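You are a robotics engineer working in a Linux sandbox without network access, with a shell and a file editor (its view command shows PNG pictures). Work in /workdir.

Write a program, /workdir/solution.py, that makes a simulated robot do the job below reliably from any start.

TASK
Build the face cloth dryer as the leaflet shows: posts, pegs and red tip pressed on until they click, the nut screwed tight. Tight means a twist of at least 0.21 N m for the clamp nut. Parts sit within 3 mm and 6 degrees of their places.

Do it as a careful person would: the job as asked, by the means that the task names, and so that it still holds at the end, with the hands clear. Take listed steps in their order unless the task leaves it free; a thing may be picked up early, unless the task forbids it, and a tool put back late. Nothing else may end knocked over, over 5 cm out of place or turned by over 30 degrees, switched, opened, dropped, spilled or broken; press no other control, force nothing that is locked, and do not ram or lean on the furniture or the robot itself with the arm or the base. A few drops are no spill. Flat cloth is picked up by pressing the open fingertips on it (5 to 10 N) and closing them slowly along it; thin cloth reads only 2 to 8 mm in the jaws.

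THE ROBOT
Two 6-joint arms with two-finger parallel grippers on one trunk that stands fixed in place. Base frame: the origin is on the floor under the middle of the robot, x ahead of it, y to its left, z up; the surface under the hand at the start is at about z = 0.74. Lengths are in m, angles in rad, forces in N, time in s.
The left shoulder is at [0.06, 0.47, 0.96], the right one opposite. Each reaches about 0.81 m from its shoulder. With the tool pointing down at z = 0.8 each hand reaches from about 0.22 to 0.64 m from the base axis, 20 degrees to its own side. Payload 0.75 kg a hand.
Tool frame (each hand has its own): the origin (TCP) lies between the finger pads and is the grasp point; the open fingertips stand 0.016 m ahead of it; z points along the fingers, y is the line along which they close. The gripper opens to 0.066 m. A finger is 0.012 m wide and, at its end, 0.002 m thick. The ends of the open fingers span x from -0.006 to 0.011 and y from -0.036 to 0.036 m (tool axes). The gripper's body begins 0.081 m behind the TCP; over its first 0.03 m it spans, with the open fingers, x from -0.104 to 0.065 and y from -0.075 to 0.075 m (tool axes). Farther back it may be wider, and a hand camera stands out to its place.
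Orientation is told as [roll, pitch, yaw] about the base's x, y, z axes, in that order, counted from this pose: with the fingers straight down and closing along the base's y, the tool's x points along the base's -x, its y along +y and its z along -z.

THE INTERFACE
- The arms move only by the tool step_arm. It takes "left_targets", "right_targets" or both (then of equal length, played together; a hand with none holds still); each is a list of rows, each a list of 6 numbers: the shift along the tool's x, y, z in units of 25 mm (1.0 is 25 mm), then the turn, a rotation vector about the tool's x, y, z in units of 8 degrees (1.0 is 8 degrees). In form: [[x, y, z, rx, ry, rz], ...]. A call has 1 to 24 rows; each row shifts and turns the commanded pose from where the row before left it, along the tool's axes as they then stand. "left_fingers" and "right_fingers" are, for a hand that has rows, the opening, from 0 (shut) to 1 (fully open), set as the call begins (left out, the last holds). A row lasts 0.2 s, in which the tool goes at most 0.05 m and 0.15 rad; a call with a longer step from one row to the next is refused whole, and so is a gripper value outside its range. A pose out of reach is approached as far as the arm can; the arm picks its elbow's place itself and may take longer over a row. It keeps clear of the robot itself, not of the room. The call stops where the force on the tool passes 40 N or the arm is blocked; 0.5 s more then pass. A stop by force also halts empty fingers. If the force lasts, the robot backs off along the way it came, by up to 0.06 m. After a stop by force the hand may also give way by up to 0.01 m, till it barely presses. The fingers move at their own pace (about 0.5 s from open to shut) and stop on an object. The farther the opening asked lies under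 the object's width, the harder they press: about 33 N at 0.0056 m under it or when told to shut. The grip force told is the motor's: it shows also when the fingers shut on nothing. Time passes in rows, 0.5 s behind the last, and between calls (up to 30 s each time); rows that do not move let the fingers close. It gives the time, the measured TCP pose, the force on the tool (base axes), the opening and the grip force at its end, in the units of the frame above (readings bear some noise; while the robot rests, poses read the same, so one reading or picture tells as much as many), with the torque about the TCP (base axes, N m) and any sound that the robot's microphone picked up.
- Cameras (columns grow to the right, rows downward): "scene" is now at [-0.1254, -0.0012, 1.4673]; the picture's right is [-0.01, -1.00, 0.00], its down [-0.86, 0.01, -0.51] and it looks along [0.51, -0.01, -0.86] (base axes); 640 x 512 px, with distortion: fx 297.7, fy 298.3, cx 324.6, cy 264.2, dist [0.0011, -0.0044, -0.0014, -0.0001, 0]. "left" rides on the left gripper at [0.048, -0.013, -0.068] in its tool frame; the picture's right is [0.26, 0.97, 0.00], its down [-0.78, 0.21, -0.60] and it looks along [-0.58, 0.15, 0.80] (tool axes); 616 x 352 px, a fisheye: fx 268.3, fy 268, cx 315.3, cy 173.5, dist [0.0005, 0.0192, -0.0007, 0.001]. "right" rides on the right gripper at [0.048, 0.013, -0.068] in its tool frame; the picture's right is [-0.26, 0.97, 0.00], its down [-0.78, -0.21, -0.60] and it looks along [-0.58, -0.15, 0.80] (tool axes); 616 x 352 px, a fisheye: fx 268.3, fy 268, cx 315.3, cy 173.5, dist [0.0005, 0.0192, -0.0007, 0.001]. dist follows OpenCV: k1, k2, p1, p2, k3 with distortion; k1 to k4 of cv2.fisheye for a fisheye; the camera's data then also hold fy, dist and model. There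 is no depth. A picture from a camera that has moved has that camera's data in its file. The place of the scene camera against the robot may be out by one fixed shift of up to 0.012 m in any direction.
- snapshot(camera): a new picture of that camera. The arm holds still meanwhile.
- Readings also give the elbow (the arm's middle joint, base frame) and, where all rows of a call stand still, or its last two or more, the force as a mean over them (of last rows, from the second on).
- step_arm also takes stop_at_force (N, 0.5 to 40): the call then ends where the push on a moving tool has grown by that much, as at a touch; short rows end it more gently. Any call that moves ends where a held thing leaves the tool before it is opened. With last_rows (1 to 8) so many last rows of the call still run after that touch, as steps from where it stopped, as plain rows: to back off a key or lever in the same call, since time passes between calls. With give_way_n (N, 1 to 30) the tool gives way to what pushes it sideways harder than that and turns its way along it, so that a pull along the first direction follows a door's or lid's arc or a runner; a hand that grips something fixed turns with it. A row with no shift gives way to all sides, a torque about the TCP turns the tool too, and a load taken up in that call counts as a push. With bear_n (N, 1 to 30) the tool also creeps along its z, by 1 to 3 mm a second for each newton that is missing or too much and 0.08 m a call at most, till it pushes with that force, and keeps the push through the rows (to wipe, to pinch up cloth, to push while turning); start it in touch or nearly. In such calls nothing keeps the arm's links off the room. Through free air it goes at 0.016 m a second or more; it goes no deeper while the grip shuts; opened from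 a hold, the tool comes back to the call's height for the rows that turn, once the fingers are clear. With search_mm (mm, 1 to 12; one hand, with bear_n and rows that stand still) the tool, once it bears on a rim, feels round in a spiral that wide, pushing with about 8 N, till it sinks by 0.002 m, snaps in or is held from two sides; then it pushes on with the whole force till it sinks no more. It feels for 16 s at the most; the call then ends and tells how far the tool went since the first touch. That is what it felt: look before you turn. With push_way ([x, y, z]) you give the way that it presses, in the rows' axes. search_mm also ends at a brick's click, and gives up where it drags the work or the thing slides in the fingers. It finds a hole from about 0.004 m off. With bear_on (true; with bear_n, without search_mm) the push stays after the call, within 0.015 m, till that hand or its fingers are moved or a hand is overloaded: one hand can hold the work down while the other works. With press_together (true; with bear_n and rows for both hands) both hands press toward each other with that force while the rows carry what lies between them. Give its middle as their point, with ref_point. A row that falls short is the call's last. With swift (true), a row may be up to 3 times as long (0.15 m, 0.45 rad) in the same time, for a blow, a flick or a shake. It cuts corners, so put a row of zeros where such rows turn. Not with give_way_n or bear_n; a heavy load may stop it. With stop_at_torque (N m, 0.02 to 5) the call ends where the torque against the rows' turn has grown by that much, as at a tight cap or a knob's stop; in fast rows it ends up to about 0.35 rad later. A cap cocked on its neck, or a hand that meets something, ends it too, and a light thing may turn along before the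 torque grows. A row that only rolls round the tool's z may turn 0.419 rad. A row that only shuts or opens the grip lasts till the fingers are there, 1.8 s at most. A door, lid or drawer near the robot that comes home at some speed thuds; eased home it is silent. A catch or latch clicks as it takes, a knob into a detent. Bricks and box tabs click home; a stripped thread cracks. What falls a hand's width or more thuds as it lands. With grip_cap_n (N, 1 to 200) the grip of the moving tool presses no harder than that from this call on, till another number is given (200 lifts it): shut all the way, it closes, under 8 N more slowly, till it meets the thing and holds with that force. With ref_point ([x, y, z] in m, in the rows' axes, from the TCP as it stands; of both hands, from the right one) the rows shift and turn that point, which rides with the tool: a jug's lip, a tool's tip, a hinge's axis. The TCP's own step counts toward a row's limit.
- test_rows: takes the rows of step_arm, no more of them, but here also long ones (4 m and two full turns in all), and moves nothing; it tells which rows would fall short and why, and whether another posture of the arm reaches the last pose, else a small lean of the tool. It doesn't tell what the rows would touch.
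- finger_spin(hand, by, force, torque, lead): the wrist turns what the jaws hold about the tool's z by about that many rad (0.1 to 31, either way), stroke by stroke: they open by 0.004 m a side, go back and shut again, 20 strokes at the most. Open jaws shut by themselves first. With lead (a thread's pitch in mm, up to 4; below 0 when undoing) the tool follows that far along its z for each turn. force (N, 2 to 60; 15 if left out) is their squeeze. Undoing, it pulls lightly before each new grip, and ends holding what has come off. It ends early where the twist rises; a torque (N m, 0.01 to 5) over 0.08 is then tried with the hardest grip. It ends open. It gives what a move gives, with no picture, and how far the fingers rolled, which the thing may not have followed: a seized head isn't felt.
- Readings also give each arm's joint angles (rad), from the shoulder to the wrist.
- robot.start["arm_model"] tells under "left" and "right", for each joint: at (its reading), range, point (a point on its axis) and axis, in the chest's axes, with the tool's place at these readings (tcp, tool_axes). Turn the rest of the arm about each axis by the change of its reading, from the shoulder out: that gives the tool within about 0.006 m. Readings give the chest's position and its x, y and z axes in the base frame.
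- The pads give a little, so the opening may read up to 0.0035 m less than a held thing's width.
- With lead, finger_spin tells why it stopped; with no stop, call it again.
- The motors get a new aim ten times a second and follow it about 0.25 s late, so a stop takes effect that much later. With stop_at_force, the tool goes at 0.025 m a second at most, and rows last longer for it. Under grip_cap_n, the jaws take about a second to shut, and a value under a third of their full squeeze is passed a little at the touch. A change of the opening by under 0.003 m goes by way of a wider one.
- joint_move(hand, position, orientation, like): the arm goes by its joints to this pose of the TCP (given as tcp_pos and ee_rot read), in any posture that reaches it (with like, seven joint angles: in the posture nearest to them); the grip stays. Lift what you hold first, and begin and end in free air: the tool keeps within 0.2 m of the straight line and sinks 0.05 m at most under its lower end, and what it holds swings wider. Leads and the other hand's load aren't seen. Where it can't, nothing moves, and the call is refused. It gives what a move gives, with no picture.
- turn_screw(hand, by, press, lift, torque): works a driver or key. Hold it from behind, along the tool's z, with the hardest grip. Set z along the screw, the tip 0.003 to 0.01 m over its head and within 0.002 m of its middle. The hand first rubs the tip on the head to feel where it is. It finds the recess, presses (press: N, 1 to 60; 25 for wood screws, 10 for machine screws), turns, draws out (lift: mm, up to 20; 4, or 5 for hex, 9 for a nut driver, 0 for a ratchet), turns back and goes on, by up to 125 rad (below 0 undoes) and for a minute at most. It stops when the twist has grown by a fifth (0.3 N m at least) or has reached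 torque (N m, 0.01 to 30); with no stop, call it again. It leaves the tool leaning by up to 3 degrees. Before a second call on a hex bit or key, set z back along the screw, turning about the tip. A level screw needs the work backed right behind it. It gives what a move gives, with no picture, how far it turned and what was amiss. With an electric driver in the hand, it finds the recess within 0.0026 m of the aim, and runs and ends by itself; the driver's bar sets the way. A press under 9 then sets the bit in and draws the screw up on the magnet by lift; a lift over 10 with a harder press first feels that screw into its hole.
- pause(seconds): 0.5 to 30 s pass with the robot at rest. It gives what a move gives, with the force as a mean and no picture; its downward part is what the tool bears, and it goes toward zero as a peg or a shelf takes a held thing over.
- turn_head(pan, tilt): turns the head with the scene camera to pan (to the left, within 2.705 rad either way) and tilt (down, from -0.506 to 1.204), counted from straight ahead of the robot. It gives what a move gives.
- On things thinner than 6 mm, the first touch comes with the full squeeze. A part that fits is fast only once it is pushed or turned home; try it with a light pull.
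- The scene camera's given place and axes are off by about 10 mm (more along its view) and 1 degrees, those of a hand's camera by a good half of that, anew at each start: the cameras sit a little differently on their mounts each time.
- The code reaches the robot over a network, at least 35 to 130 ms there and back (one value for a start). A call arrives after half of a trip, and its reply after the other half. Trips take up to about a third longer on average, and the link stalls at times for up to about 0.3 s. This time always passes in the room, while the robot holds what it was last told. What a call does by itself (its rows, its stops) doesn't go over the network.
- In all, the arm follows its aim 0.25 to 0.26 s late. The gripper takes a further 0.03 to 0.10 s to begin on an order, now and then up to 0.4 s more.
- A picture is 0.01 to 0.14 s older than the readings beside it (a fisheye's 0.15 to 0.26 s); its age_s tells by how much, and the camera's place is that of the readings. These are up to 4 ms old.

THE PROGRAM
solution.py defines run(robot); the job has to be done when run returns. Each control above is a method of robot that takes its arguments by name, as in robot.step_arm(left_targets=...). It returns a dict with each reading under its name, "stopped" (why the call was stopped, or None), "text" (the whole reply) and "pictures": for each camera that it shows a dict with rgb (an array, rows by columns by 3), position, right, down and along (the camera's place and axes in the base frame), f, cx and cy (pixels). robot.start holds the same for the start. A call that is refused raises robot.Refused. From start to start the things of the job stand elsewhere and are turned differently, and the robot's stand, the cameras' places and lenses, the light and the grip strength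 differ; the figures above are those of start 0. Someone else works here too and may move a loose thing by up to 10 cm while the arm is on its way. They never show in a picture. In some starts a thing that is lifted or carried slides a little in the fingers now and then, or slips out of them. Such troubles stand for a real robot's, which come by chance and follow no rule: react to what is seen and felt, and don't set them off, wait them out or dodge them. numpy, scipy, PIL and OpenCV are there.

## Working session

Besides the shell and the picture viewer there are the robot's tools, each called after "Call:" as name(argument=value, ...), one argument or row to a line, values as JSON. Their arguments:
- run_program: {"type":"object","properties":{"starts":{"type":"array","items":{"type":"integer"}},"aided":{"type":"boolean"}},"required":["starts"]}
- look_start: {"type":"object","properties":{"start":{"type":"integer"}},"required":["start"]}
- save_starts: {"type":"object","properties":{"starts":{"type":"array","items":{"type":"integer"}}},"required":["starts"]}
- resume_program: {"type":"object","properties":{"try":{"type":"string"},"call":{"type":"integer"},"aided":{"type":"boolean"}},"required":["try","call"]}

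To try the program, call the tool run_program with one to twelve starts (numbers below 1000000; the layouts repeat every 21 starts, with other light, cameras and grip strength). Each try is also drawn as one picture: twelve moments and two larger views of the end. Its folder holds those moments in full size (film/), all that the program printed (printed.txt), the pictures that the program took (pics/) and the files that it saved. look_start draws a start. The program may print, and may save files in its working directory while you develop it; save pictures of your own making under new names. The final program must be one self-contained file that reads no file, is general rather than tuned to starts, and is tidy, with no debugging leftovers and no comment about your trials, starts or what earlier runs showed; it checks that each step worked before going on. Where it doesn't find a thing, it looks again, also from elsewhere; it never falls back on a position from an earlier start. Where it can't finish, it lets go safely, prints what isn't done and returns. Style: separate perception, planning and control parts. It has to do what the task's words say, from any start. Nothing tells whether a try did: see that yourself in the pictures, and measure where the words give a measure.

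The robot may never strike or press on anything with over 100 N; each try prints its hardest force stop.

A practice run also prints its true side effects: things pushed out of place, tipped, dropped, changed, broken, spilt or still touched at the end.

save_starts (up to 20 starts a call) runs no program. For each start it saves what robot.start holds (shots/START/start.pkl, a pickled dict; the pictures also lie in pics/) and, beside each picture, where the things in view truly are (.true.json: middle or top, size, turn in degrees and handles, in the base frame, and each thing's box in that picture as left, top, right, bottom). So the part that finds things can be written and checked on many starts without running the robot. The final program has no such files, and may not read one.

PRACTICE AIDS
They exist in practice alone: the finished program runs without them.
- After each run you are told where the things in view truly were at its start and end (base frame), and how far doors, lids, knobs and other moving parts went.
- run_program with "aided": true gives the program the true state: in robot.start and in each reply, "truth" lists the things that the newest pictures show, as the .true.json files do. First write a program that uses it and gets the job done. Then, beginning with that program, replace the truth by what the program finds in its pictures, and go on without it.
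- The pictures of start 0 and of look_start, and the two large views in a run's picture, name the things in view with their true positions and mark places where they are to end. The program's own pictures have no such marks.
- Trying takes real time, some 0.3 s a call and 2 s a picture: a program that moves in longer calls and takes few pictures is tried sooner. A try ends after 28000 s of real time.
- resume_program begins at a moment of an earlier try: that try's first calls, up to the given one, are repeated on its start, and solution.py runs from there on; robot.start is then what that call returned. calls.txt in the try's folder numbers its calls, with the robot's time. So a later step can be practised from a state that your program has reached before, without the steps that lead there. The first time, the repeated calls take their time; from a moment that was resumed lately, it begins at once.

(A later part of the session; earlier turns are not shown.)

```bash
cd /workdir; cat src/k_task.py
```

```text
# ======================================================================
# The job
# ======================================================================

def note(*words):
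    print(*words)


def in_lane(part, lane):
    return part.kind.cloud.room(part.pose[None], lane, 9 * MM)[0] < 8 * MM


class Builder:
    PATIENCE = 12

    def __init__(self, robot):
        self.rng = np.random.default_rng(0)
        self.world = World(make_hands(robot.start))
        self.link = Link(robot, self.world.hands)
        self.planner = Planner(self.world, self.rng)
        self.mover = Mover(self.link, self.world, self.rng)
        self.scout = Scout(self.link, self.world, self.planner, self.mover, self.rng)
        self.servos = self.mover.servos

    # ---- taking, handing over and putting down

    def close_on(self, hand, part, grip, width, gap, approach=None, span=None):
        """Bring the open fingers from where they hover to a grip, or askew of it to straddle a wider span, and shut them."""
        approach, span = (grip, width) if approach is None else (approach, span)
        servo, goal = self.servos[hand], part.pose @ approach
        try:
            for back, step, tolerance in ((12, 12, [1.2, 1.2, 3]), (0, 5, [1.8, 1.8, 1.3])):
                if servo.line(goal @ shift(z=-back * MM), step * MM, span + 2 * gap if back else None):
                    raise Trouble(f"the fingers are blocked on their way to the {part.name}")
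                servo.settle(goal @ shift(z=-back * MM), np.array(tolerance) * MM, 2)
            x, y, z = (inv(goal) @ hand.tool)[:3, 3]
            servo.fingers(0)
            note("  grip", part.name, hand.name, "miss", np.round([x / MM, y / MM, z / MM], 1), "width %.1f/%.1f" % (hand.opening / MM, width / MM))
            if not width - 5 * MM < hand.opening < span + 3.5 * MM:
                raise Trouble(f"the fingers missed the {part.name}")
        except Trouble:
            part.failures += 1
            servo.fingers(max(span, hand.opening) + 2 * gap)
            servo.line(hand.tool @ shift(z=-self.planner.HOVER))
            raise
        hand.load, hand.grip, hand.width = part, grip @ shift(x, 0, z), width

    def let_go(self, hand, gap=Kind.GAP):
        servo, hand.load = self.servos[hand], None
        servo.fingers(hand.width + 2 * gap)
        servo.line(hand.tool @ shift(z=-self.planner.BACK - 5 * MM))

    def take(self, part, choices, i):
        """Close on a part that lies on the table; False if it was not where it had been seen."""
        hand = choices.hand
        approach, span, _, index = (column[i] for column in part.kind.approaches)
        part.pose = expected = choices.poses[i]
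        hover = expected @ approach @ shift(z=-self.planner.HOVER)
        q, narrow = hand.nearest(hover, choices.postures[i]), span + 2 * choices.gaps[i]
        roomy = gripper_room(hover[None], WIDE_OPEN, self.world.obstacles())[0] > 7 * MM
        self.mover.make_room(hand, [q, choices.postures[i]])
        self.mover.travel(hand, q, WIDE_OPEN if roomy else narrow)
        share, = self.scout.measure([self.link.picture(hand)], {part: spread([3, 3, 1], [3, 3, 4])}, reconsider=True)
        note("  look", part.name, "%.2f" % share, np.round(offset(part.pose, expected) / ([MM] * 3 + [DEG] * 3), 1))
        if share < self.scout.PLAIN - 0.08 * part.doubts:
            part.pose, part.doubts = expected, part.doubts + 1
            if part.colour:
                part.lose()
            raise Trouble(f"the {part.name} is not where it was seen")
        if part.shape.differs(part.pose, expected):
            return False
        self.close_on(hand, part, part.kind.grips[index], part.kind.widths[index], choices.gaps[i], approach, span)
        return True

    def pick(self, part, choices, i):
        if not self.take(part, choices, i):
            return None
        hand = choices.hand
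        self.servos[hand].line(raised(hand.tool, self.planner.LIFT + 3 * MM))
        return hand

    def put_down(self, hand, poses):
        """Put the held part down in one of these poses or, failing that, on a free place."""
        part, servo = hand.load, self.servos[hand]
        near = islice(self.planner.handy_spots(part, hand, self.world.foot.middle), 25)
        while True:
            choice = self.planner.placings(hand, part, poses, joining=False, held=True) if len(poses) else None
            if choice and np.isfinite(choice.costs[0]):
                break
            poses = next(near, None)
            if poses is None:
                raise Trouble(f"there is no place for the {part.name}")
        q = hand.nearest(raised(choice.poses[0], self.planner.LIFT) @ hand.grip, choice.postures[0])
        self.mover.make_room(hand, [q, choice.postures[0]])
        self.mover.travel(hand, q)
        servo.line(raised(choice.poses[0], 7 * MM) @ hand.grip)
        servo.line(raised(choice.poses[0], -2 * MM) @ hand.grip, step=3 * MM)
        rested = shift(*(part.middle - apply(choice.poses[0], part.shape.middle)) * [1, 1, 0]) @ choice.poses[0]
        self.let_go(hand, choice.gaps[0])
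        part.pose = rested
        if self.scout.measure([self.link.picture(hand)], {part: spread([4, 4, 1], [3, 3, 6])})[0] < self.scout.SURE:
            part.pose = rested

    def hand_over(self, giver, costs, copies):
        """Pass the held part to the other hand, in the cheapest of its grips that both arms can meet for."""
        part, taker = giver.load, giver.other
        kind = part.kind
        for i in varied(kind.grips, costs, 8):
            grip = kind.shape.copies[copies[i]] @ kind.grips[i]
            meeting = self.planner.meeting(giver, grip)
            if meeting:
                break
        else:
            raise Trouble(f"the hands cannot meet to pass the {part.name}")
        self.mover.make_room(giver, [meeting[0]])
        self.mover.travel(giver, meeting[0])
        hover = taker.nearest(part.pose @ grip @ shift(z=-self.planner.HOVER), meeting[1])
        self.mover.travel(taker, hover, 50 * MM, may_send_away=False)
        pictures = [self.link.picture(giver), self.link.picture(taker)]
        before = part.pose
        share, = self.scout.measure(pictures, {part: held_doubt(giver) + spread(2.5, 0.5)}, anchor=1, reconsider=True)
        note("  meet", part.name, "%.2f" % share, np.round(offset(part.pose, before) / ([MM] * 3 + [DEG] * 3), 1))
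        giver.grip = inv(part.pose) @ giver.tool
        if part.shape.differs(part.pose, before) and np.linalg.norm(offset(part.pose, before)[3:]) > 0.4:
            return giver
        part.pose = part.pose @ kind.shape.copies[copies[i]]
        giver.grip = inv(part.pose) @ giver.tool
        self.close_on(taker, part, kind.grips[i], kind.widths[i], kind.GAP)
        self.let_go(giver)
        return taker

    def fetch(self, parts, places):
        """Get one of these like parts into a hand, in a grip that is fit for joining it at one of the places."""
        planner, kind = self.planner, parts[0].kind
        goals = [parent.pose @ seat for parent, seat in places]
        levels = planner.prospects(parts[0], goals)
        hand, handovers = next((hand for hand in self.world.hands if hand.load), None), 0
        for _ in range(10):
            if not hand:
                known = [part for part in parts if part.pose is not None and not part.parent]
                if not known:
                    raise Trouble(f"no {parts[0].name} is to be found")
                cost, part, choices, i = planner.best_pick(known, levels[-1])
                note(" pick", parts[0].name, "%.2f" % cost, choices and choices.hand.name,
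                     [[round(float(level[h].min()), 2) for h in self.world.hands] for level in levels])
                if kind.stands and cost > planner.REGRASP + 0.5:
                    if self.ferry(known[0], levels[0], cost):
                        continue
                if not np.isfinite(cost):
                    raise Trouble(f"there is no way to take the {parts[0].name}")
                hand, handovers = self.pick(part, choices, i), 0
                continue
            direct = planner.placings(hand, hand.load, goals, joining=True, held=True).costs[0]
            if kind.stands:
                return hand
            costs, copies = planner.partners(kind, hand.grip, hand.width)
            costs = costs + planner.HANDOVER + kind.weakness + levels[1 if handovers % 3 == 0 else 0][hand.other]
            note("  direct %.2f handover %.2f" % (direct, costs.min()))
            if np.isfinite(direct) and direct <= costs.min() + 0.2:
                return hand
            hand, handovers = self.hand_over(hand, costs, copies), handovers + 1
        raise Trouble(f"the {parts[0].name} could not be brought into a good grip")

    def move(self, part, poses, choices, i):
        hand = self.pick(part, choices, i)
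        if hand:
            self.put_down(hand, poses)

    def ferry(self, part, onward, direct_cost=np.inf):
        """Move a part to where it is easier to take, if that is worth it."""
        for cost, poses in self.planner.ferry_spots(part, onward):
            first, choices, i = self.planner.best_move(part, poses)
            note("  ferry %.2f + %.2f" % (first, cost))
            if 0.5 * first + self.planner.REGRASP + cost < direct_cost:
                self.move(part, poses, choices, i)
                return True
        return False

    # ---- making room for the dryer

    def tidy(self, part, dryer, lane):
        """Move a part if it lies in the foot's lane or if the dryer would be in the way of taking it."""
        world, planner, kind = self.world, self.planner, part.kind
        anyhow = onward = {hand: np.zeros(len(kind.grips)) for hand in world.hands}
        with world.imagining(dryer, part.name):
            if kind.stands:
                onward = planner.prospects(part, [dryer[part.name][0].pose])[0]
        for _ in range(4):
            if part.pose is None:
                return
            with world.imagining(dryer, part.name):
                later = planner.best_pick([part], onward)[0] - min(costs.min() for costs in onward.values())
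            if not in_lane(part, lane) and (later < 1 or later < planner.best_pick([part], anyhow)[0] + 0.7):
                return
            note(" tidy", part.name, part.middle, "lane" if in_lane(part, lane) else "later %.1f" % later)
            receiver = min(world.hands, key=lambda hand: onward[hand].min() + 10 * np.linalg.norm(part.middle - hand.shoulder))
            best = (np.inf,)
            for poses in islice(planner.handy_spots(part, receiver, dryer["foot"][0].middle, lane), 8):
                with world.imagining(dryer, part.name):
                    if not kind.stands or planner.best_pick([part], onward, poses)[0] < 2:
                        best = min(best, (*planner.best_move(part, poses), poses), key=lambda option: option[0])
                if best[0] < 1:
                    break
            if np.isfinite(best[0]):
                hand = self.pick(part, *best[1:3])
                if hand:
                    with world.imagining(dryer, part.name):
                        choice = planner.placings(hand, part, best[3], joining=False, held=True)
                    self.put_down(hand, choice.poses[:1] if np.isfinite(choice.costs[0]) else best[3])
            elif not self.ferry(part, {receiver: anyhow[receiver], receiver.other: anyhow[receiver] + np.inf}):
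                return

    def place_foot(self):
        """Slide the foot to where both hands can work on it, once the way is clear."""
        world, foot = self.world, self.world.foot
        site = self.planner.foot_site()
        note("site", site, "from", foot.pose[:3, 3], [round(float(np.linalg.norm((site - h.shoulder)[:2])), 3) for h in world.hands])
        tidied = False
        for _ in range(8):
            way = (site - foot.pose[:3, 3]) * [1, 1, 0]
            lane = [foot.moved(shift(*way * share) @ foot.pose) for share in np.linspace(0.1, 1, 10)]
            there = np.linalg.norm(way) < 8 * MM
            if there or not tidied or any(in_lane(part, lane) for part in world.loose()):
                for part in world.loose():
                    self.tidy(part, world.finished(site), lane)
                tidied = True
            if there:
                return
            if not any(in_lane(part, lane) for part in world.loose()):
                self.slide_foot(way)
        raise Trouble("the foot could not be brought to its place")

    def slide_foot(self, way):
        foot, best = self.world.foot, (np.inf,)
        for hand in self.world.hands:
            choices = self.planner.pickings(hand, foot)
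            costs, postures = choices.costs + foot.kind.flaws, choices.postures
            for share in np.linspace(0.1, 1, 10):
                ends = shift(*way * share) @ choices.poses @ foot.kind.grips
                postures, before = hand.nearest(ends, postures), postures
                costs += np.where(np.abs(postures - before).max(1) < 0.4, 0.15 * hand.strain(postures), np.inf)
            costs += np.where(gripper_room(ends, WIDE_OPEN, self.world.obstacles(foot)) > 5 * MM, 0, np.inf)
            best = min(best, (costs.min(), choices, costs.argmin()), key=lambda option: option[0])
        if not np.isfinite(best[0]):
            raise Trouble("no hand can slide the foot")
        if not self.take(foot, *best[1:]):
            return
        hand = best[1].hand
        servo, goal, level = self.servos[hand], shift(*way) @ hand.tool, foot.pose
        try:
            beyond = np.zeros(3)
            for _ in range(4):
                if servo.line(shift(*beyond) @ goal) or np.linalg.norm((goal - hand.tool)[:2, 3]) < 3 * MM:
                    break
                beyond += (goal - hand.tool)[:3, 3] * [1.2, 1.2, 0.5]
            servo.relax()
        finally:
            self.let_go(hand, 8 * MM)
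            foot.pose = shift(*(foot.pose[:2, 3] - level[:2, 3])) @ level
        share, = self.scout.measure([self.link.picture(hand)], {foot: spread([5, 5, 0.5], [0.2, 0.2, 12])})
        note("  foot %.2f" % share, foot.pose[:3, 3])

    # ---- joining

    def add(self, name, places):
        """Join one more part of this name at one of the places."""
        hand = self.fetch(self.world.parts[name], places)
        (Screwing if name == "nut" else Joining)(self, hand, places).run()

    # ---- the whole job

    def next_step(self):
        """Do the next thing that the leaflet asks for; False if there is none."""
        world = self.world
        if not world.surveyed:
            self.scout.survey()
            world.surveyed = True
        elif not world.foot_placed:
            self.place_foot()
            world.foot_placed = True
        elif world.open_steps():
            self.add(*world.open_steps()[0])
        else:
            return False
        return True

    def recover(self, troubles):
        """Put down what is not wanted or keeps failing in its present grip, and look for what is missing."""
        world = self.world
        if world.surveyed and world.open_steps():
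            wanted = world.open_steps()[0][0] if world.foot_placed else "foot"
            for hand in world.hands:
                if hand.load and (hand.load.name != wanted or troubles % 3 == 0):
                    self.put_down(hand, [])
            self.scout.search_missing(wanted)
            if world.foot.pose is None:
                raise Trouble("the foot is not to be found")

    def build(self):
        troubles = 0
        while troubles < self.PATIENCE:
            try:
                if troubles:
                    self.recover(troubles)
                if not self.next_step():
                    break
                troubles = 0
            except Trouble as trouble:
                print("trying again:", trouble)
                troubles += 1
        for hand in self.world.hands:
            self.mover.rest(hand)


def fmt(twist):
    return np.round(twist / ([MM] * 3 + [DEG] * 3), 1)


class Joining:
    """Puts the part that a hand holds on its seat, while the other hand watches."""

    def __init__(self, builder, hand, places):
        self.builder, self.hand, self.part, self.servo = builder, hand, hand.load, builder.servos[hand]
        self.kind, self.world, self.link = self.part.kind, builder.world, builder.link
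        self.choice = builder.planner.placings(hand, self.part, [parent.pose @ seat for parent, seat in places], joining=True, held=True)
        if not np.isfinite(self.choice.costs[0]):
            raise Trouble(f"the {self.part.name} cannot be joined in this grip")
        self.place = places[self.choice.which[0]]
        self.parent = self.place[0]
        self.seat = inv(self.parent.pose) @ self.choice.poses[0]
        self.watched, self.clicks = False, self.link.clicks

    @property
    def home(self):
        return self.parent.pose @ self.seat

    def tool_at(self, height):
        return self.home @ shift(z=height) @ self.hand.grip

    def astray(self):
        """The twist from the seat to the part, in the seat's axes."""
        return offset(inv(self.home) @ self.part.pose, np.eye(4))

    def look(self, doubt=None):
        """Measure the part and its counterpart against each other; tell whether both are confirmed."""
        hand, part, parent = self.hand, self.part, self.parent
        pictures = [self.link.picture(eye) for eye in (hand, hand.other)[:1 + self.watched]]
        before = part.pose, parent.pose
        shares = self.builder.scout.measure(pictures, {part: held_doubt(hand) if doubt is None else doubt,
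                                                       parent: spread([2.5, 2.5, 2], [0.8, 0.8, 3])})
        for body in self.world.built():
            if body not in (part, parent):
                body.pose = shift(*(parent.pose - before[1])[:3, 3]) @ body.pose
        if hand.load:
            hand.grip = inv(part.pose) @ hand.tool
        note("  joint", np.round(shares, 2), fmt(offset(part.pose, before[0])), fmt(offset(parent.pose, before[1])), "astray", fmt(self.astray()))
        return min(shares[:1 + self.watched]) > Scout.SURE

    def confirm(self):
        """Look, and once more with wider doubts if that does not do."""
        before = self.part.pose, self.parent.pose
        if not self.look():
            self.part.pose, self.parent.pose = before
            if not self.look(9 * held_doubt(self.hand)):
                self.parent.pose = before[1]
                raise Trouble(f"the {self.part.name} and the {self.parent.name} are not seen as expected")
        if np.linalg.norm(self.astray()[3:]) > 25 * DEG:
            raise Trouble(f"the {self.part.name} has turned in the fingers")

    def sweep(self):
        """The postures that the arm takes at work, with the first at the joint's mouth and the last well over it."""
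        return [self.hand.nearest(T, self.choice.postures[0]) for T in
                (self.tool_at(self.kind.entry), self.tool_at(0), self.tool_at(0) @ shift(z=-Planner.BACK),
                 self.tool_at(self.kind.lift))]

    def approach(self):
        hand, mover, postures = self.hand, self.builder.mover, self.sweep()
        mover.make_room(hand, postures)
        mover.travel(hand, postures[-1])
        points = apply(self.home, grid([-0.006, -0.006, 0.004], [0.006, 0.006, self.kind.entry + 0.016], 0.012).reshape(-1, 3))
        self.watched = self.builder.scout.watch(hand.other, points, hand, postures)
        self.confirm()

    def hover(self, height, tolerance):
        """Come to a height over the seat, centred to within the tolerance."""
        self.servo.settle(self.tool_at(height), np.array([tolerance, tolerance, 2 * MM]), 4, inv(self.hand.grip)[:3, 3])

    def push(self, height, force):
        """Bear toward a height over the seat while the push leans round in a circle, so that the bevels guide the part."""
        around, axes = np.vstack([np.c_[regular(10, 1.0), np.zeros(10)], np.zeros((2, 3))]), self.home[:3, :3].T
        forces = min(0.3 * force, 2.5) * around - force * EZ
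        self.servo.press(self.part.pose[:3, 3], forces @ axes, (around - EZ) @ axes, self.tool_at(height))
        note("  push %2d" % force, fmt(self.astray()))

    def enter(self):
        """Set the part on the mouth of the joint and push; tell whether it went in."""
        entry = self.kind.entry
        self.hover(entry + 3.5 * MM, 0.8 * MM)
        note("  hover  ", fmt(self.astray()))
        self.servo.touch(self.tool_at(entry - 2 * MM), np.array([0.5, 0.5, 1.5]) * MM, inv(self.hand.grip)[:3, 3])
        note("  touch  ", fmt(self.astray()))
        for force in (4, 9):
            self.push(entry - 2 * MM, force)
            if self.astray()[2] < entry - 4 * MM:
                return True
        return False

    def insert(self):
        kind = self.kind
        if kind.clear > kind.entry:
            self.servo.line(self.tool_at(kind.clear + 8 * MM))
            self.confirm()
            self.hover(kind.clear + 4 * MM, 1.2 * MM)
        for _ in range(6):
            self.servo.line(self.tool_at(kind.entry + 7 * MM))
            self.confirm()
            if self.enter():
                return
        raise Trouble(f"the {self.part.name} does not go in")

    @property
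    def fast(self):
        return self.link.clicks > self.clicks

    def drive(self, forces=(4, 8, 13, 19, 26)):
        """Push the part down to its seat, harder only where it sticks, and on till it clicks if it is one that does."""
        level = 0
        for _ in range(10):
            height = self.astray()[2]
            self.push(max(height - 6 * MM, 0), forces[level])
            if self.fast if self.kind.clicks else level and self.astray()[2] < 2 * MM:
                break
            level += self.astray()[2] > height - 1.5 * MM or self.astray()[2] < 3 * MM
            if level == len(forces):
                break
        self.servo.relax()

    def fasten(self):
        """Drive the part home and let go; tell whether it is then seen to be home."""
        self.drive()
        self.builder.let_go(self.hand, self.choice.gaps[0])
        self.check()
        return self.astray()[2] < 2.5 * MM and (self.fast or not self.kind.clicks)

    def check(self):
        """Look at the part once the fingers have let go of it."""
        seen = self.look(spread([2, 2, 4], [2, 2, 4]))
        note("  RESULT", self.part.name, seen, "clicks", self.link.clicks - self.clicks, fmt(self.astray()))
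        if not (seen or self.fast):
            self.part.lose()
            raise Trouble(f"the {self.part.name} is not on its seat")

    def run(self):
        hand, part = self.hand, self.part
        self.approach()
        try:
            self.insert()
            for _ in range(3):
                if self.fasten():
                    part.parent, part.seat = self.parent, self.seat
                    return
                self.builder.close_on(hand, part, hand.grip, hand.width, self.choice.gaps[0])
            raise Trouble(f"the {part.name} does not go home")
        except Trouble as trouble:
            if self.fast and part.pose is not None:
                part.parent, part.seat, part.fault = self.parent, self.seat, str(trouble)
                self.builder.let_go(hand, self.choice.gaps[0])
            elif hand.load:
                self.servo.line(raised(hand.tool, self.kind.lift - self.astray()[2]))
            raise


class Screwing(Joining):
    """Sets the nut on its thread, runs it down with a light grip and turns it tight with a firm one."""

    TIGHT, TORQUE = 0.26, 0.33
    LIGHT_GRIP, FULL_GRIP = 10, 200

    @property
    def fast(self):
        return self.part.pose is not None and self.astray()[2] < 5 * MM

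    def sweep(self):
        postures = super().sweep()
        return postures[:1] + [q + [0, 0, 0, 0, 0, roll] for q in postures[:2] for roll in np.arange(1, 8) * np.pi / 4] + postures[1:]

    def roll_range(self):
        """How far the wrist can roll back and on from where it is."""
        rolls, reach = np.arange(1, 62)[:, None] * np.eye(6)[5] * 0.1, []
        for sense in (-1, 1):
            free = np.isfinite(self.hand.strain(self.hand.joints + [0, 0, 0, 0, np.sign(self.hand.joints[4]) * 0.02, 0] + sense * rolls))
            reach.append(sense * 0.1 * max(free.argmin() - 1, 0))
        return reach

    def bear(self):
        down = -self.home[None, :3, 2].repeat(2, 0)
        self.servo.press(self.part.pose[:3, 3], 3 * down, down)

    def regrip(self):
        """Let go, roll back, look, and take the nut lightly with the wrist's axis on the rod's."""
        hand, part, servo = self.hand, self.part, self.servo
        servo.relax()
        hand.load = None
        servo.fingers(hand.width + 16 * MM)
        servo.roll(self.roll_range()[0])
        if not self.look(spread([1, 1, 3], [1.5, 1.5, 1])):
            part.lose()
            raise Trouble("the nut is not on its thread")
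        upright = turn_onto(hand.tool[:3, 2], -self.home[:3, 2]) @ hand.tool[:3, :3]
        tip = EZ * FINGERTIP[2]
        goal = frame(upright, apply(self.home, EZ * (self.astray()[2] + 4.5 * MM))) @ shift(*-tip)
        servo.settle(goal, np.array([0.8, 0.8, 1.3]) * MM, 4, tip)
        servo.fingers(0, grip_cap_n=self.LIGHT_GRIP)
        note("  regrip", fmt(offset(goal, hand.tool)), "%.1f" % (hand.opening / MM))
        hand.load, hand.grip = part, inv(part.pose) @ hand.tool

    def tighten(self):
        """Turn slowly with a firm grip; tell whether the nut then withstands the torque."""
        self.servo.fingers(0, grip_cap_n=self.FULL_GRIP)
        for _ in range(4):
            if self.roll_range()[1] > 0.6 and self.servo.roll(0.5, 0.025, stop_at_torque=self.TORQUE):
                for _ in range(5):
                    kept = self.servo.twist(self.TORQUE)
                    note("  twist %.3f" % kept, self.hand.joints[5], self.link.reading[self.hand.name + "_wrist_torque"])
                    if kept > self.TIGHT:
                        return True
            note("  slow", self.hand.joints[5], self.link.reading[self.hand.name + "_wrist_torque"])
        return False

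    def fasten(self):
        hand, servo = self.hand, self.servo
        self.drive((4, 8))
        try:
            for stroke in range(12):
                self.bear()
                stopped = servo.roll(self.roll_range()[1], stop_at_torque=0.15)
                note("  STROKE", stroke, stopped, hand.joints[5], fmt(self.astray()), self.link.reading[hand.name + "_wrist_torque"])
                if stopped and self.astray()[2] < 3 * MM and self.tighten():
                    break
                self.regrip()
            else:
                raise Trouble("the nut does not come tight")
            servo.relax()
        finally:
            servo.fingers(0 if hand.load else hand.opening, grip_cap_n=self.FULL_GRIP)
        self.builder.let_go(hand, self.choice.gaps[0])
        self.check()
        return True
```

```bash
cd /workdir; cat src/i_control.py
```

```text
# ======================================================================
# Control: moving the arms and the fingers
# ======================================================================

UPRIGHT = np.diag([-1.0, 1, -1])
CAMERA_PLACE = np.array([47.55, 12.6, -67.8]) * MM


def mirror(side):
    """The signs that turn the joint readings of an arm into its chain's angles."""
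    return np.array([-1, 1, 1, -1, 1, -1]) if side == "left" else np.ones(6)


def tool_read(reading, side):
    turn = Rotation.from_euler("xyz", reading[side + "_ee_rot"]).as_matrix()
    return frame(turn @ UPRIGHT, reading[side + "_tcp_pos"])


def make_hands(start):
    hands = []
    for side, sign in (("left", -1), ("right", 1)):
        chain = Chain(np.add(start["chest position"], start["arm_model"][side]["point"][1]))
        mount = inv(tool_read(start, side)) @ camera_frame(start["pictures"][side])
        mount[:3, 3] = CAMERA_PLACE * [1, sign, 1]
        hands.append(Hand(side, Rig(mount, chain)))
    hands[0].other, hands[1].other = hands[1], hands[0]
    return hands


class Servo:
    """Drives one arm. Its joints are springs with friction: each stands still while its aim lies within a dead band."""

    ROW_SHIFT, ROW_TURN, ROW_ROLL = 0.044, 0.135, 0.4
    STIFFNESS = np.array([73, 250, 230, 57, 100, 13.5])
    UNSTEADINESS = np.array([1.2, 2.5, 2.5, 1.8, 1.8, 1.8]) * 1e-3
    STRAIGHT_WRIST = 0.13

    def __init__(self, link, hand):
        self.link, self.hand, self.chain = link, hand, hand.rig.chain
        self.learnt = np.zeros((2, 6))
        self.forget_aim()

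    def dead_band(self, q):
        """Aim less reading, for joints that go down (first row) and up (second row); the hand's weight shifts and widens it."""
        lever = self.chain.jacobian(q, apply(self.chain.tool(q), EZ * -0.1))[2]
        half = [1.5, 1, 8, 2, 2.5, 2] + np.abs(lever) * [0, 26, 0, 20, 0, 0]
        return (lever * [0, 41, 24, 60, 50, 0] + [-half, half]) * 1e-3 + self.learnt

    def _lead(self, q, going):
        """The aim that takes each joint to q as it goes down (-1), stands (0) or goes up (1)."""
        down, up = self.dead_band(q)
        return q + (up + down) / 2 + going * (up - down) / 2

    def forget_aim(self):
        """After a stop, the robot has set an aim of its own."""
        self.aim, self.aim_known = self._lead(self.hand.joints, 0), False

    def _jump(self, aim):
        """Set the aim by a move of the joints; False if that is refused."""
        T = self.chain.tool(aim)
        try:
            reply = self.link.call("joint_move", hand=self.hand.name, position=T[:3, 3].tolist(),
                                   orientation=Rotation.from_matrix(T[:3, :3] @ UPRIGHT).as_euler("xyz").tolist(),
                                   like=np.insert(aim * mirror(self.hand.name), 2, 0).tolist())
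        except self.link.robot.Refused:
            return False
        self.aim, self.aim_known = aim, True
        if reply["stopped"]:
            self.forget_aim()
        self.link.check_loads()
        return self.aim_known

    def _step(self, rows, opening=None, **options):
        """Tell why the rows were not all played, if so."""
        side = self.hand.name
        if opening is not None:
            options[side + "_fingers"] = float(np.clip(opening / WIDE_OPEN, 0, 1))
        reply = self.link.call("step_arm", **{side + "_targets": np.asarray(rows, float).tolist()}, **options)
        stopped = reply["stopped"] or ("out of reach" if "out of reach" in reply["text"] else None)
        if stopped:
            self.forget_aim()
        self.link.check_loads()
        return stopped

    def _play(self, aims, opening=None, **options):
        """Lead the aim through these postures in rows that are short enough; tell why it stopped, if it did."""
        if not self.aim_known:
            self._jump(self.aim)
        poses = [self.chain.tool(self.aim)]
        for start, end in zip([self.aim] + list(aims), aims):
            for count in range(int(np.abs(end - start).max() / 0.2) + 1, 200):
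                way = self.chain.links(np.linspace(start, end, count + 1))[2]
                steps = np.array([offset(a, b) for a, b in zip(way[1:], way)])
                if (np.linalg.norm(steps.reshape(-1, 2, 3), axis=2) < [self.ROW_SHIFT, self.ROW_TURN]).all():
                    break
            poses += list(way[1:])
        steps = [inv(a) @ b for a, b in zip(poses, poses[1:])]
        rows = [np.r_[step[:3, 3] / 0.025, rotvec(step[:3, :3]) / (8 * DEG)] for step in steps]
        self.aim = aims[-1]
        for first in range(0, len(rows), 24):
            stopped = self._step(rows[first:first + 24], None if first else opening, **options)
            if stopped:
                return stopped
        return None

    def _glide(self, aim, opening):
        """Lead the aim straight to a posture; by the joints while the wrist is too straight for rows."""
        start, way = self.aim, aim - self.aim
        enter, leave = np.sort((np.array([-1, 1]) * self.STRAIGHT_WRIST - start[4]) / (way[4] or 1e-9)).clip(0, 1)
        if enter == leave:
            return self._play([aim] * 2, opening)
        stopped = self._play([start + enter * way], opening) if enter or opening is not None else None
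        for share in np.linspace(enter, leave, int((leave - enter) * np.abs(way).max() / 0.5) + 2)[1:]:
            if not stopped and not self._jump(start + share * way):
                stopped = self._play([start + share * way]) if self.aim_known else "a move of the joints failed"
        return stopped or (self._play([aim] * 2) if leave < 1 else None)

    def follow(self, path, opening=None):
        """Go along a path of postures through free air; tell why it stopped, if it did."""
        self.learnt *= 0.5
        for before, q in zip([self.hand.joints] + path, path):
            stopped, opening = self._glide(self._lead(q, np.sign(q - before)), opening), None
            if stopped:
                return stopped
        return None

    def _postures(self, tools):
        postures = [self.hand.joints]
        for tool in tools:
            postures.append(self.hand.nearest(tool, postures[-1]))
        if not (np.isfinite(postures).all() and (postures[-1] > Chain.LOW).all() and (postures[-1] < Chain.HIGH).all()):
            raise Trouble(f"the {self.hand.name} arm cannot reach there")
        return np.array(postures)

    def line(self, goal, step=0.012, opening=None):
        """Move the tool straight to a frame; tell why it stopped, if it did."""
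        hand = self.hand
        twist = offset(goal, hand.tool)
        count = int(max(np.linalg.norm(twist[:3]) / step, np.linalg.norm(twist[3:]) / 0.1)) + 1
        postures = self._postures([nudge(hand.tool, twist * i / count) for i in range(1, count + 1)])
        going = np.clip(np.diff(postures, axis=0) * count / 2e-3, -1, 1)
        aims = [self._lead(q, sense) for q, sense in zip(postures[1:], going)]
        return self._play(aims + aims[-1:], opening)

    def _correction(self, goal, tolerance, point):
        """The joints' steps toward a frame, and the miss in units of the tolerance along x, y and z of the base.

        A joint that moves brings in its own unsteadiness, so only those move that gain more than that.
        """
        hand, weights = self.hand, 1 / np.r_[tolerance, [0.9 * DEG] * 3]
        miss = weights * np.r_[apply(goal, point) - apply(hand.tool, point), offset(goal, hand.tool)[3:]]
        effects = weights[:, None] * self.chain.jacobian(hand.joints, apply(hand.tool, point))
        moving = np.array(list(product((0, 1), repeat=6)))
        steps = np.linalg.pinv(effects * moving[:, None], rcond=3e-3) @ miss * moving
        left = ((steps @ effects.T - miss) ** 2).sum(1) + moving @ ((effects * self.UNSTEADINESS) ** 2).sum(0)
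        return steps[1 + left[1:].argmin()], np.linalg.norm(miss)

    def settle(self, goal, tolerance, tries=3, point=FINGERTIP):
        """In free air, correct until a point of the tool is where the goal puts it, and learn the dead bands meanwhile."""
        for _ in range(tries):
            step, miss = self._correction(goal, tolerance, point)
            if miss < 1:
                break
            q, going = self.hand.joints + step, np.sign(step)
            aim = self._lead(q, going)
            if not self._jump(aim) and self._play([aim] * 2):
                raise Trouble(f"the {self.hand.name} hand is blocked")
            self.learnt += np.clip(q - self.hand.joints, -0.012, 0.012) * (0.45 * np.abs(going) + np.outer([-0.1, 0.1], going))

    def touch(self, goal, tolerance, point):
        """Make a short, exact move that may end in a light touch."""
        step, _ = self._correction(goal, tolerance, point)
        return self._play([self._lead(self.hand.joints + share * step, np.sign(step)) for share in (0.5, 1, 1)])

    def press(self, point, forces, ways, tool=None):
        """Push through a point with one force after another, by aiming past a tool frame or the present one.

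        Each force comes with the way in which the work may yield, and the joints' friction is made up for along that way.
        """
        q = self.hand.joints if tool is None else self._postures([tool])[1]
        effects = self.chain.jacobian(q, point)
        going = np.clip(ways @ np.linalg.pinv(effects, rcond=1e-2)[:, :3].T / 0.7, -1, 1)
        return self._play(self._lead(q, going) + forces @ effects[:3] / self.STIFFNESS)

    def relax(self):
        """Take the strain out of an arm that is held by what it grips or touches."""
        self._play([self._lead(self.hand.joints, 0)] * 2)

    def roll(self, angle, step=ROW_ROLL, **options):
        """Turn the wrist about the tool's axis; tell why it stopped, if it did."""
        if not self.aim_known:
            self._jump(self.aim)
        count = min(int(abs(angle) / step) + 1, 23)
        self.aim = self.aim + [0, 0, 0, 0, 0, angle]
        return self._step([[0, 0, 0, 0, 0, angle / count / (8 * DEG)]] * count + [[0] * 6], **options)

    def twist(self, torque):
        """Bear on with a torque about the tool's axis; tell the torque that is kept up once the work has yielded."""
        before = self.hand.joints[5]
        self._play([self._lead(self.hand.joints, np.eye(6)[5]) + np.eye(6)[5] * torque / self.STIFFNESS] * 3)
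        return torque - (self.hand.joints[5] - before) * self.STIFFNESS[5]

    def fingers(self, opening, **options):
        self._step(np.zeros((1, 6)), opening, **options)


class Link:
    """Passes calls to the robot and keeps the hands' state in step with its readings.

    The tool's reading is steadier than those of the joints, but has a constant bias, which the
    camera's place that comes with a picture is free of.
    """

    def __init__(self, robot, hands):
        self.robot, self.hands, self.reading = robot, hands, robot.start
        self.clicks = 0
        self.biases = {hand: [] for hand in hands}
        for hand in hands:
            self._learn_bias(hand, robot.start["pictures"][hand.name])

    def _update(self, hand, tool):
        angles = np.delete(self.reading[hand.name + "_joint angles"], 2) * mirror(hand.name)
        exact = hand.rig.chain.nearest(tool, angles)
        hand.joints = exact if np.isfinite(exact).all() else angles
        hand.opening = self.reading[hand.name + "_opening"]
        if hand.load:
            hand.load.pose = hand.tool @ inv(hand.grip)

    def _learn_bias(self, hand, data):
        tool = camera_frame(data) @ inv(hand.rig.nominal_mount)
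        self.biases[hand].append((tool_read(self.reading, hand.name) - tool)[:3, 3])
        self._update(hand, tool)

    def _listen(self, reply):
        self.clicks += any(sound in str(reply.get("heard")) for sound in ("snap", "click"))
        return reply

    def call(self, control, **arguments):
        self.reading = reply = getattr(self.robot, control)(**arguments)
        self._listen(reply)
        note("     ", control, extra(reply)) if extra(reply) else None
        for hand in self.hands:
            self._update(hand, shift(*-np.median(self.biases[hand], 0)) @ tool_read(reply, hand.name))
        return reply

    def check_loads(self):
        for hand in self.hands:
            if hand.load and hand.opening < hand.width - 6 * MM:
                part, hand.load = hand.load, None
                part.lose()
                raise Trouble(f"the {part.name} slipped out of the {hand.name} hand")

    def picture(self, hand):
        data = self._listen(self.robot.snapshot(camera=hand.name))["pictures"][hand.name]
        self._learn_bias(hand, data)
        return Picture(data, hand.rig, hand.joints, hand.opening, hand.other.bodies())

    def scene_picture(self, rig=None):
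        data = self._listen(self.robot.snapshot(camera="scene"))["pictures"]["scene"]
        arms = [body for hand in self.hands for body in hand.bodies()]
        return Picture(data, rig or Rig(camera_frame(data)), other_hands=arms)


class Mover:
    """Takes the arms through free air, round the things and round each other."""

    def __init__(self, link, world, rng):
        self.world, self.rng = world, rng
        self.servos = {hand: Servo(link, hand) for hand in world.hands}

    def _get_clear(self, hand, obstacles):
        """Draw a hand back or up if that gives it more room."""
        tools = np.array([shift(z=up) @ hand.tool @ shift(z=-back) for up, back in ((0, 0), (0, 0.03), (0.03, 0), (0.03, 0.03), (0.07, 0))])
        postures = np.nan_to_num(hand.nearest(tools, hand.joints))
        best = np.where(np.isfinite(hand.strain(postures)), hand.room(postures, obstacles, 12 * MM), -1).argmax()
        if best:
            self.servos[hand].line(tools[best])

    def _plan(self, hand, goal, opening, obstacles, may_send_away):
        """A free path, and whether the fingers may take their opening at once."""
        remedies = [lambda: self.rest(hand.other)] * may_send_away + [lambda: self._get_clear(hand, obstacles + hand.other.bodies())]
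        while True:
            present, path = hand.opening, None
            at_once = opening is not None and (opening < present or hand.room(hand.joints[None], obstacles, 0.04)[0] > 0.03)
            hand.opening = max(opening, present) if at_once else present
            if len(remedies) < 2 or hand.room(goal[None], hand.other.bodies())[0] > 15 * MM:
                path = find_path(hand, goal, obstacles + hand.other.bodies(), self.world.front_edge, self.rng)
            hand.opening = present
            if path:
                return path, at_once
            if not remedies:
                raise Trouble(f"there is no free way for the {hand.name} arm")
            remedies.pop(0)()

    def travel(self, hand, goal, opening=None, also_avoid=(), may_send_away=True):
        for _ in range(3):
            path, at_once = self._plan(hand, goal, opening, self.world.obstacles(hand.load) + list(also_avoid), may_send_away)
            stopped = self.servos[hand].follow(path, opening if at_once else None)
            if not stopped:
                if opening is not None and not at_once:
                    self.servos[hand].fingers(opening)
                return
        raise Trouble(f"the {hand.name} arm stopped on its way: {stopped}")

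    def rest(self, hand):
        if np.abs(hand.joints - hand.rest).max() > 0.1:
            self.travel(hand, hand.rest, may_send_away=False)

    def make_room(self, hand, postures):
        """Send the other arm to rest if it is near any of these postures."""
        if hand.room(np.array(postures), hand.other.bodies()).min() < 25 * MM:
            self.rest(hand.other)
```

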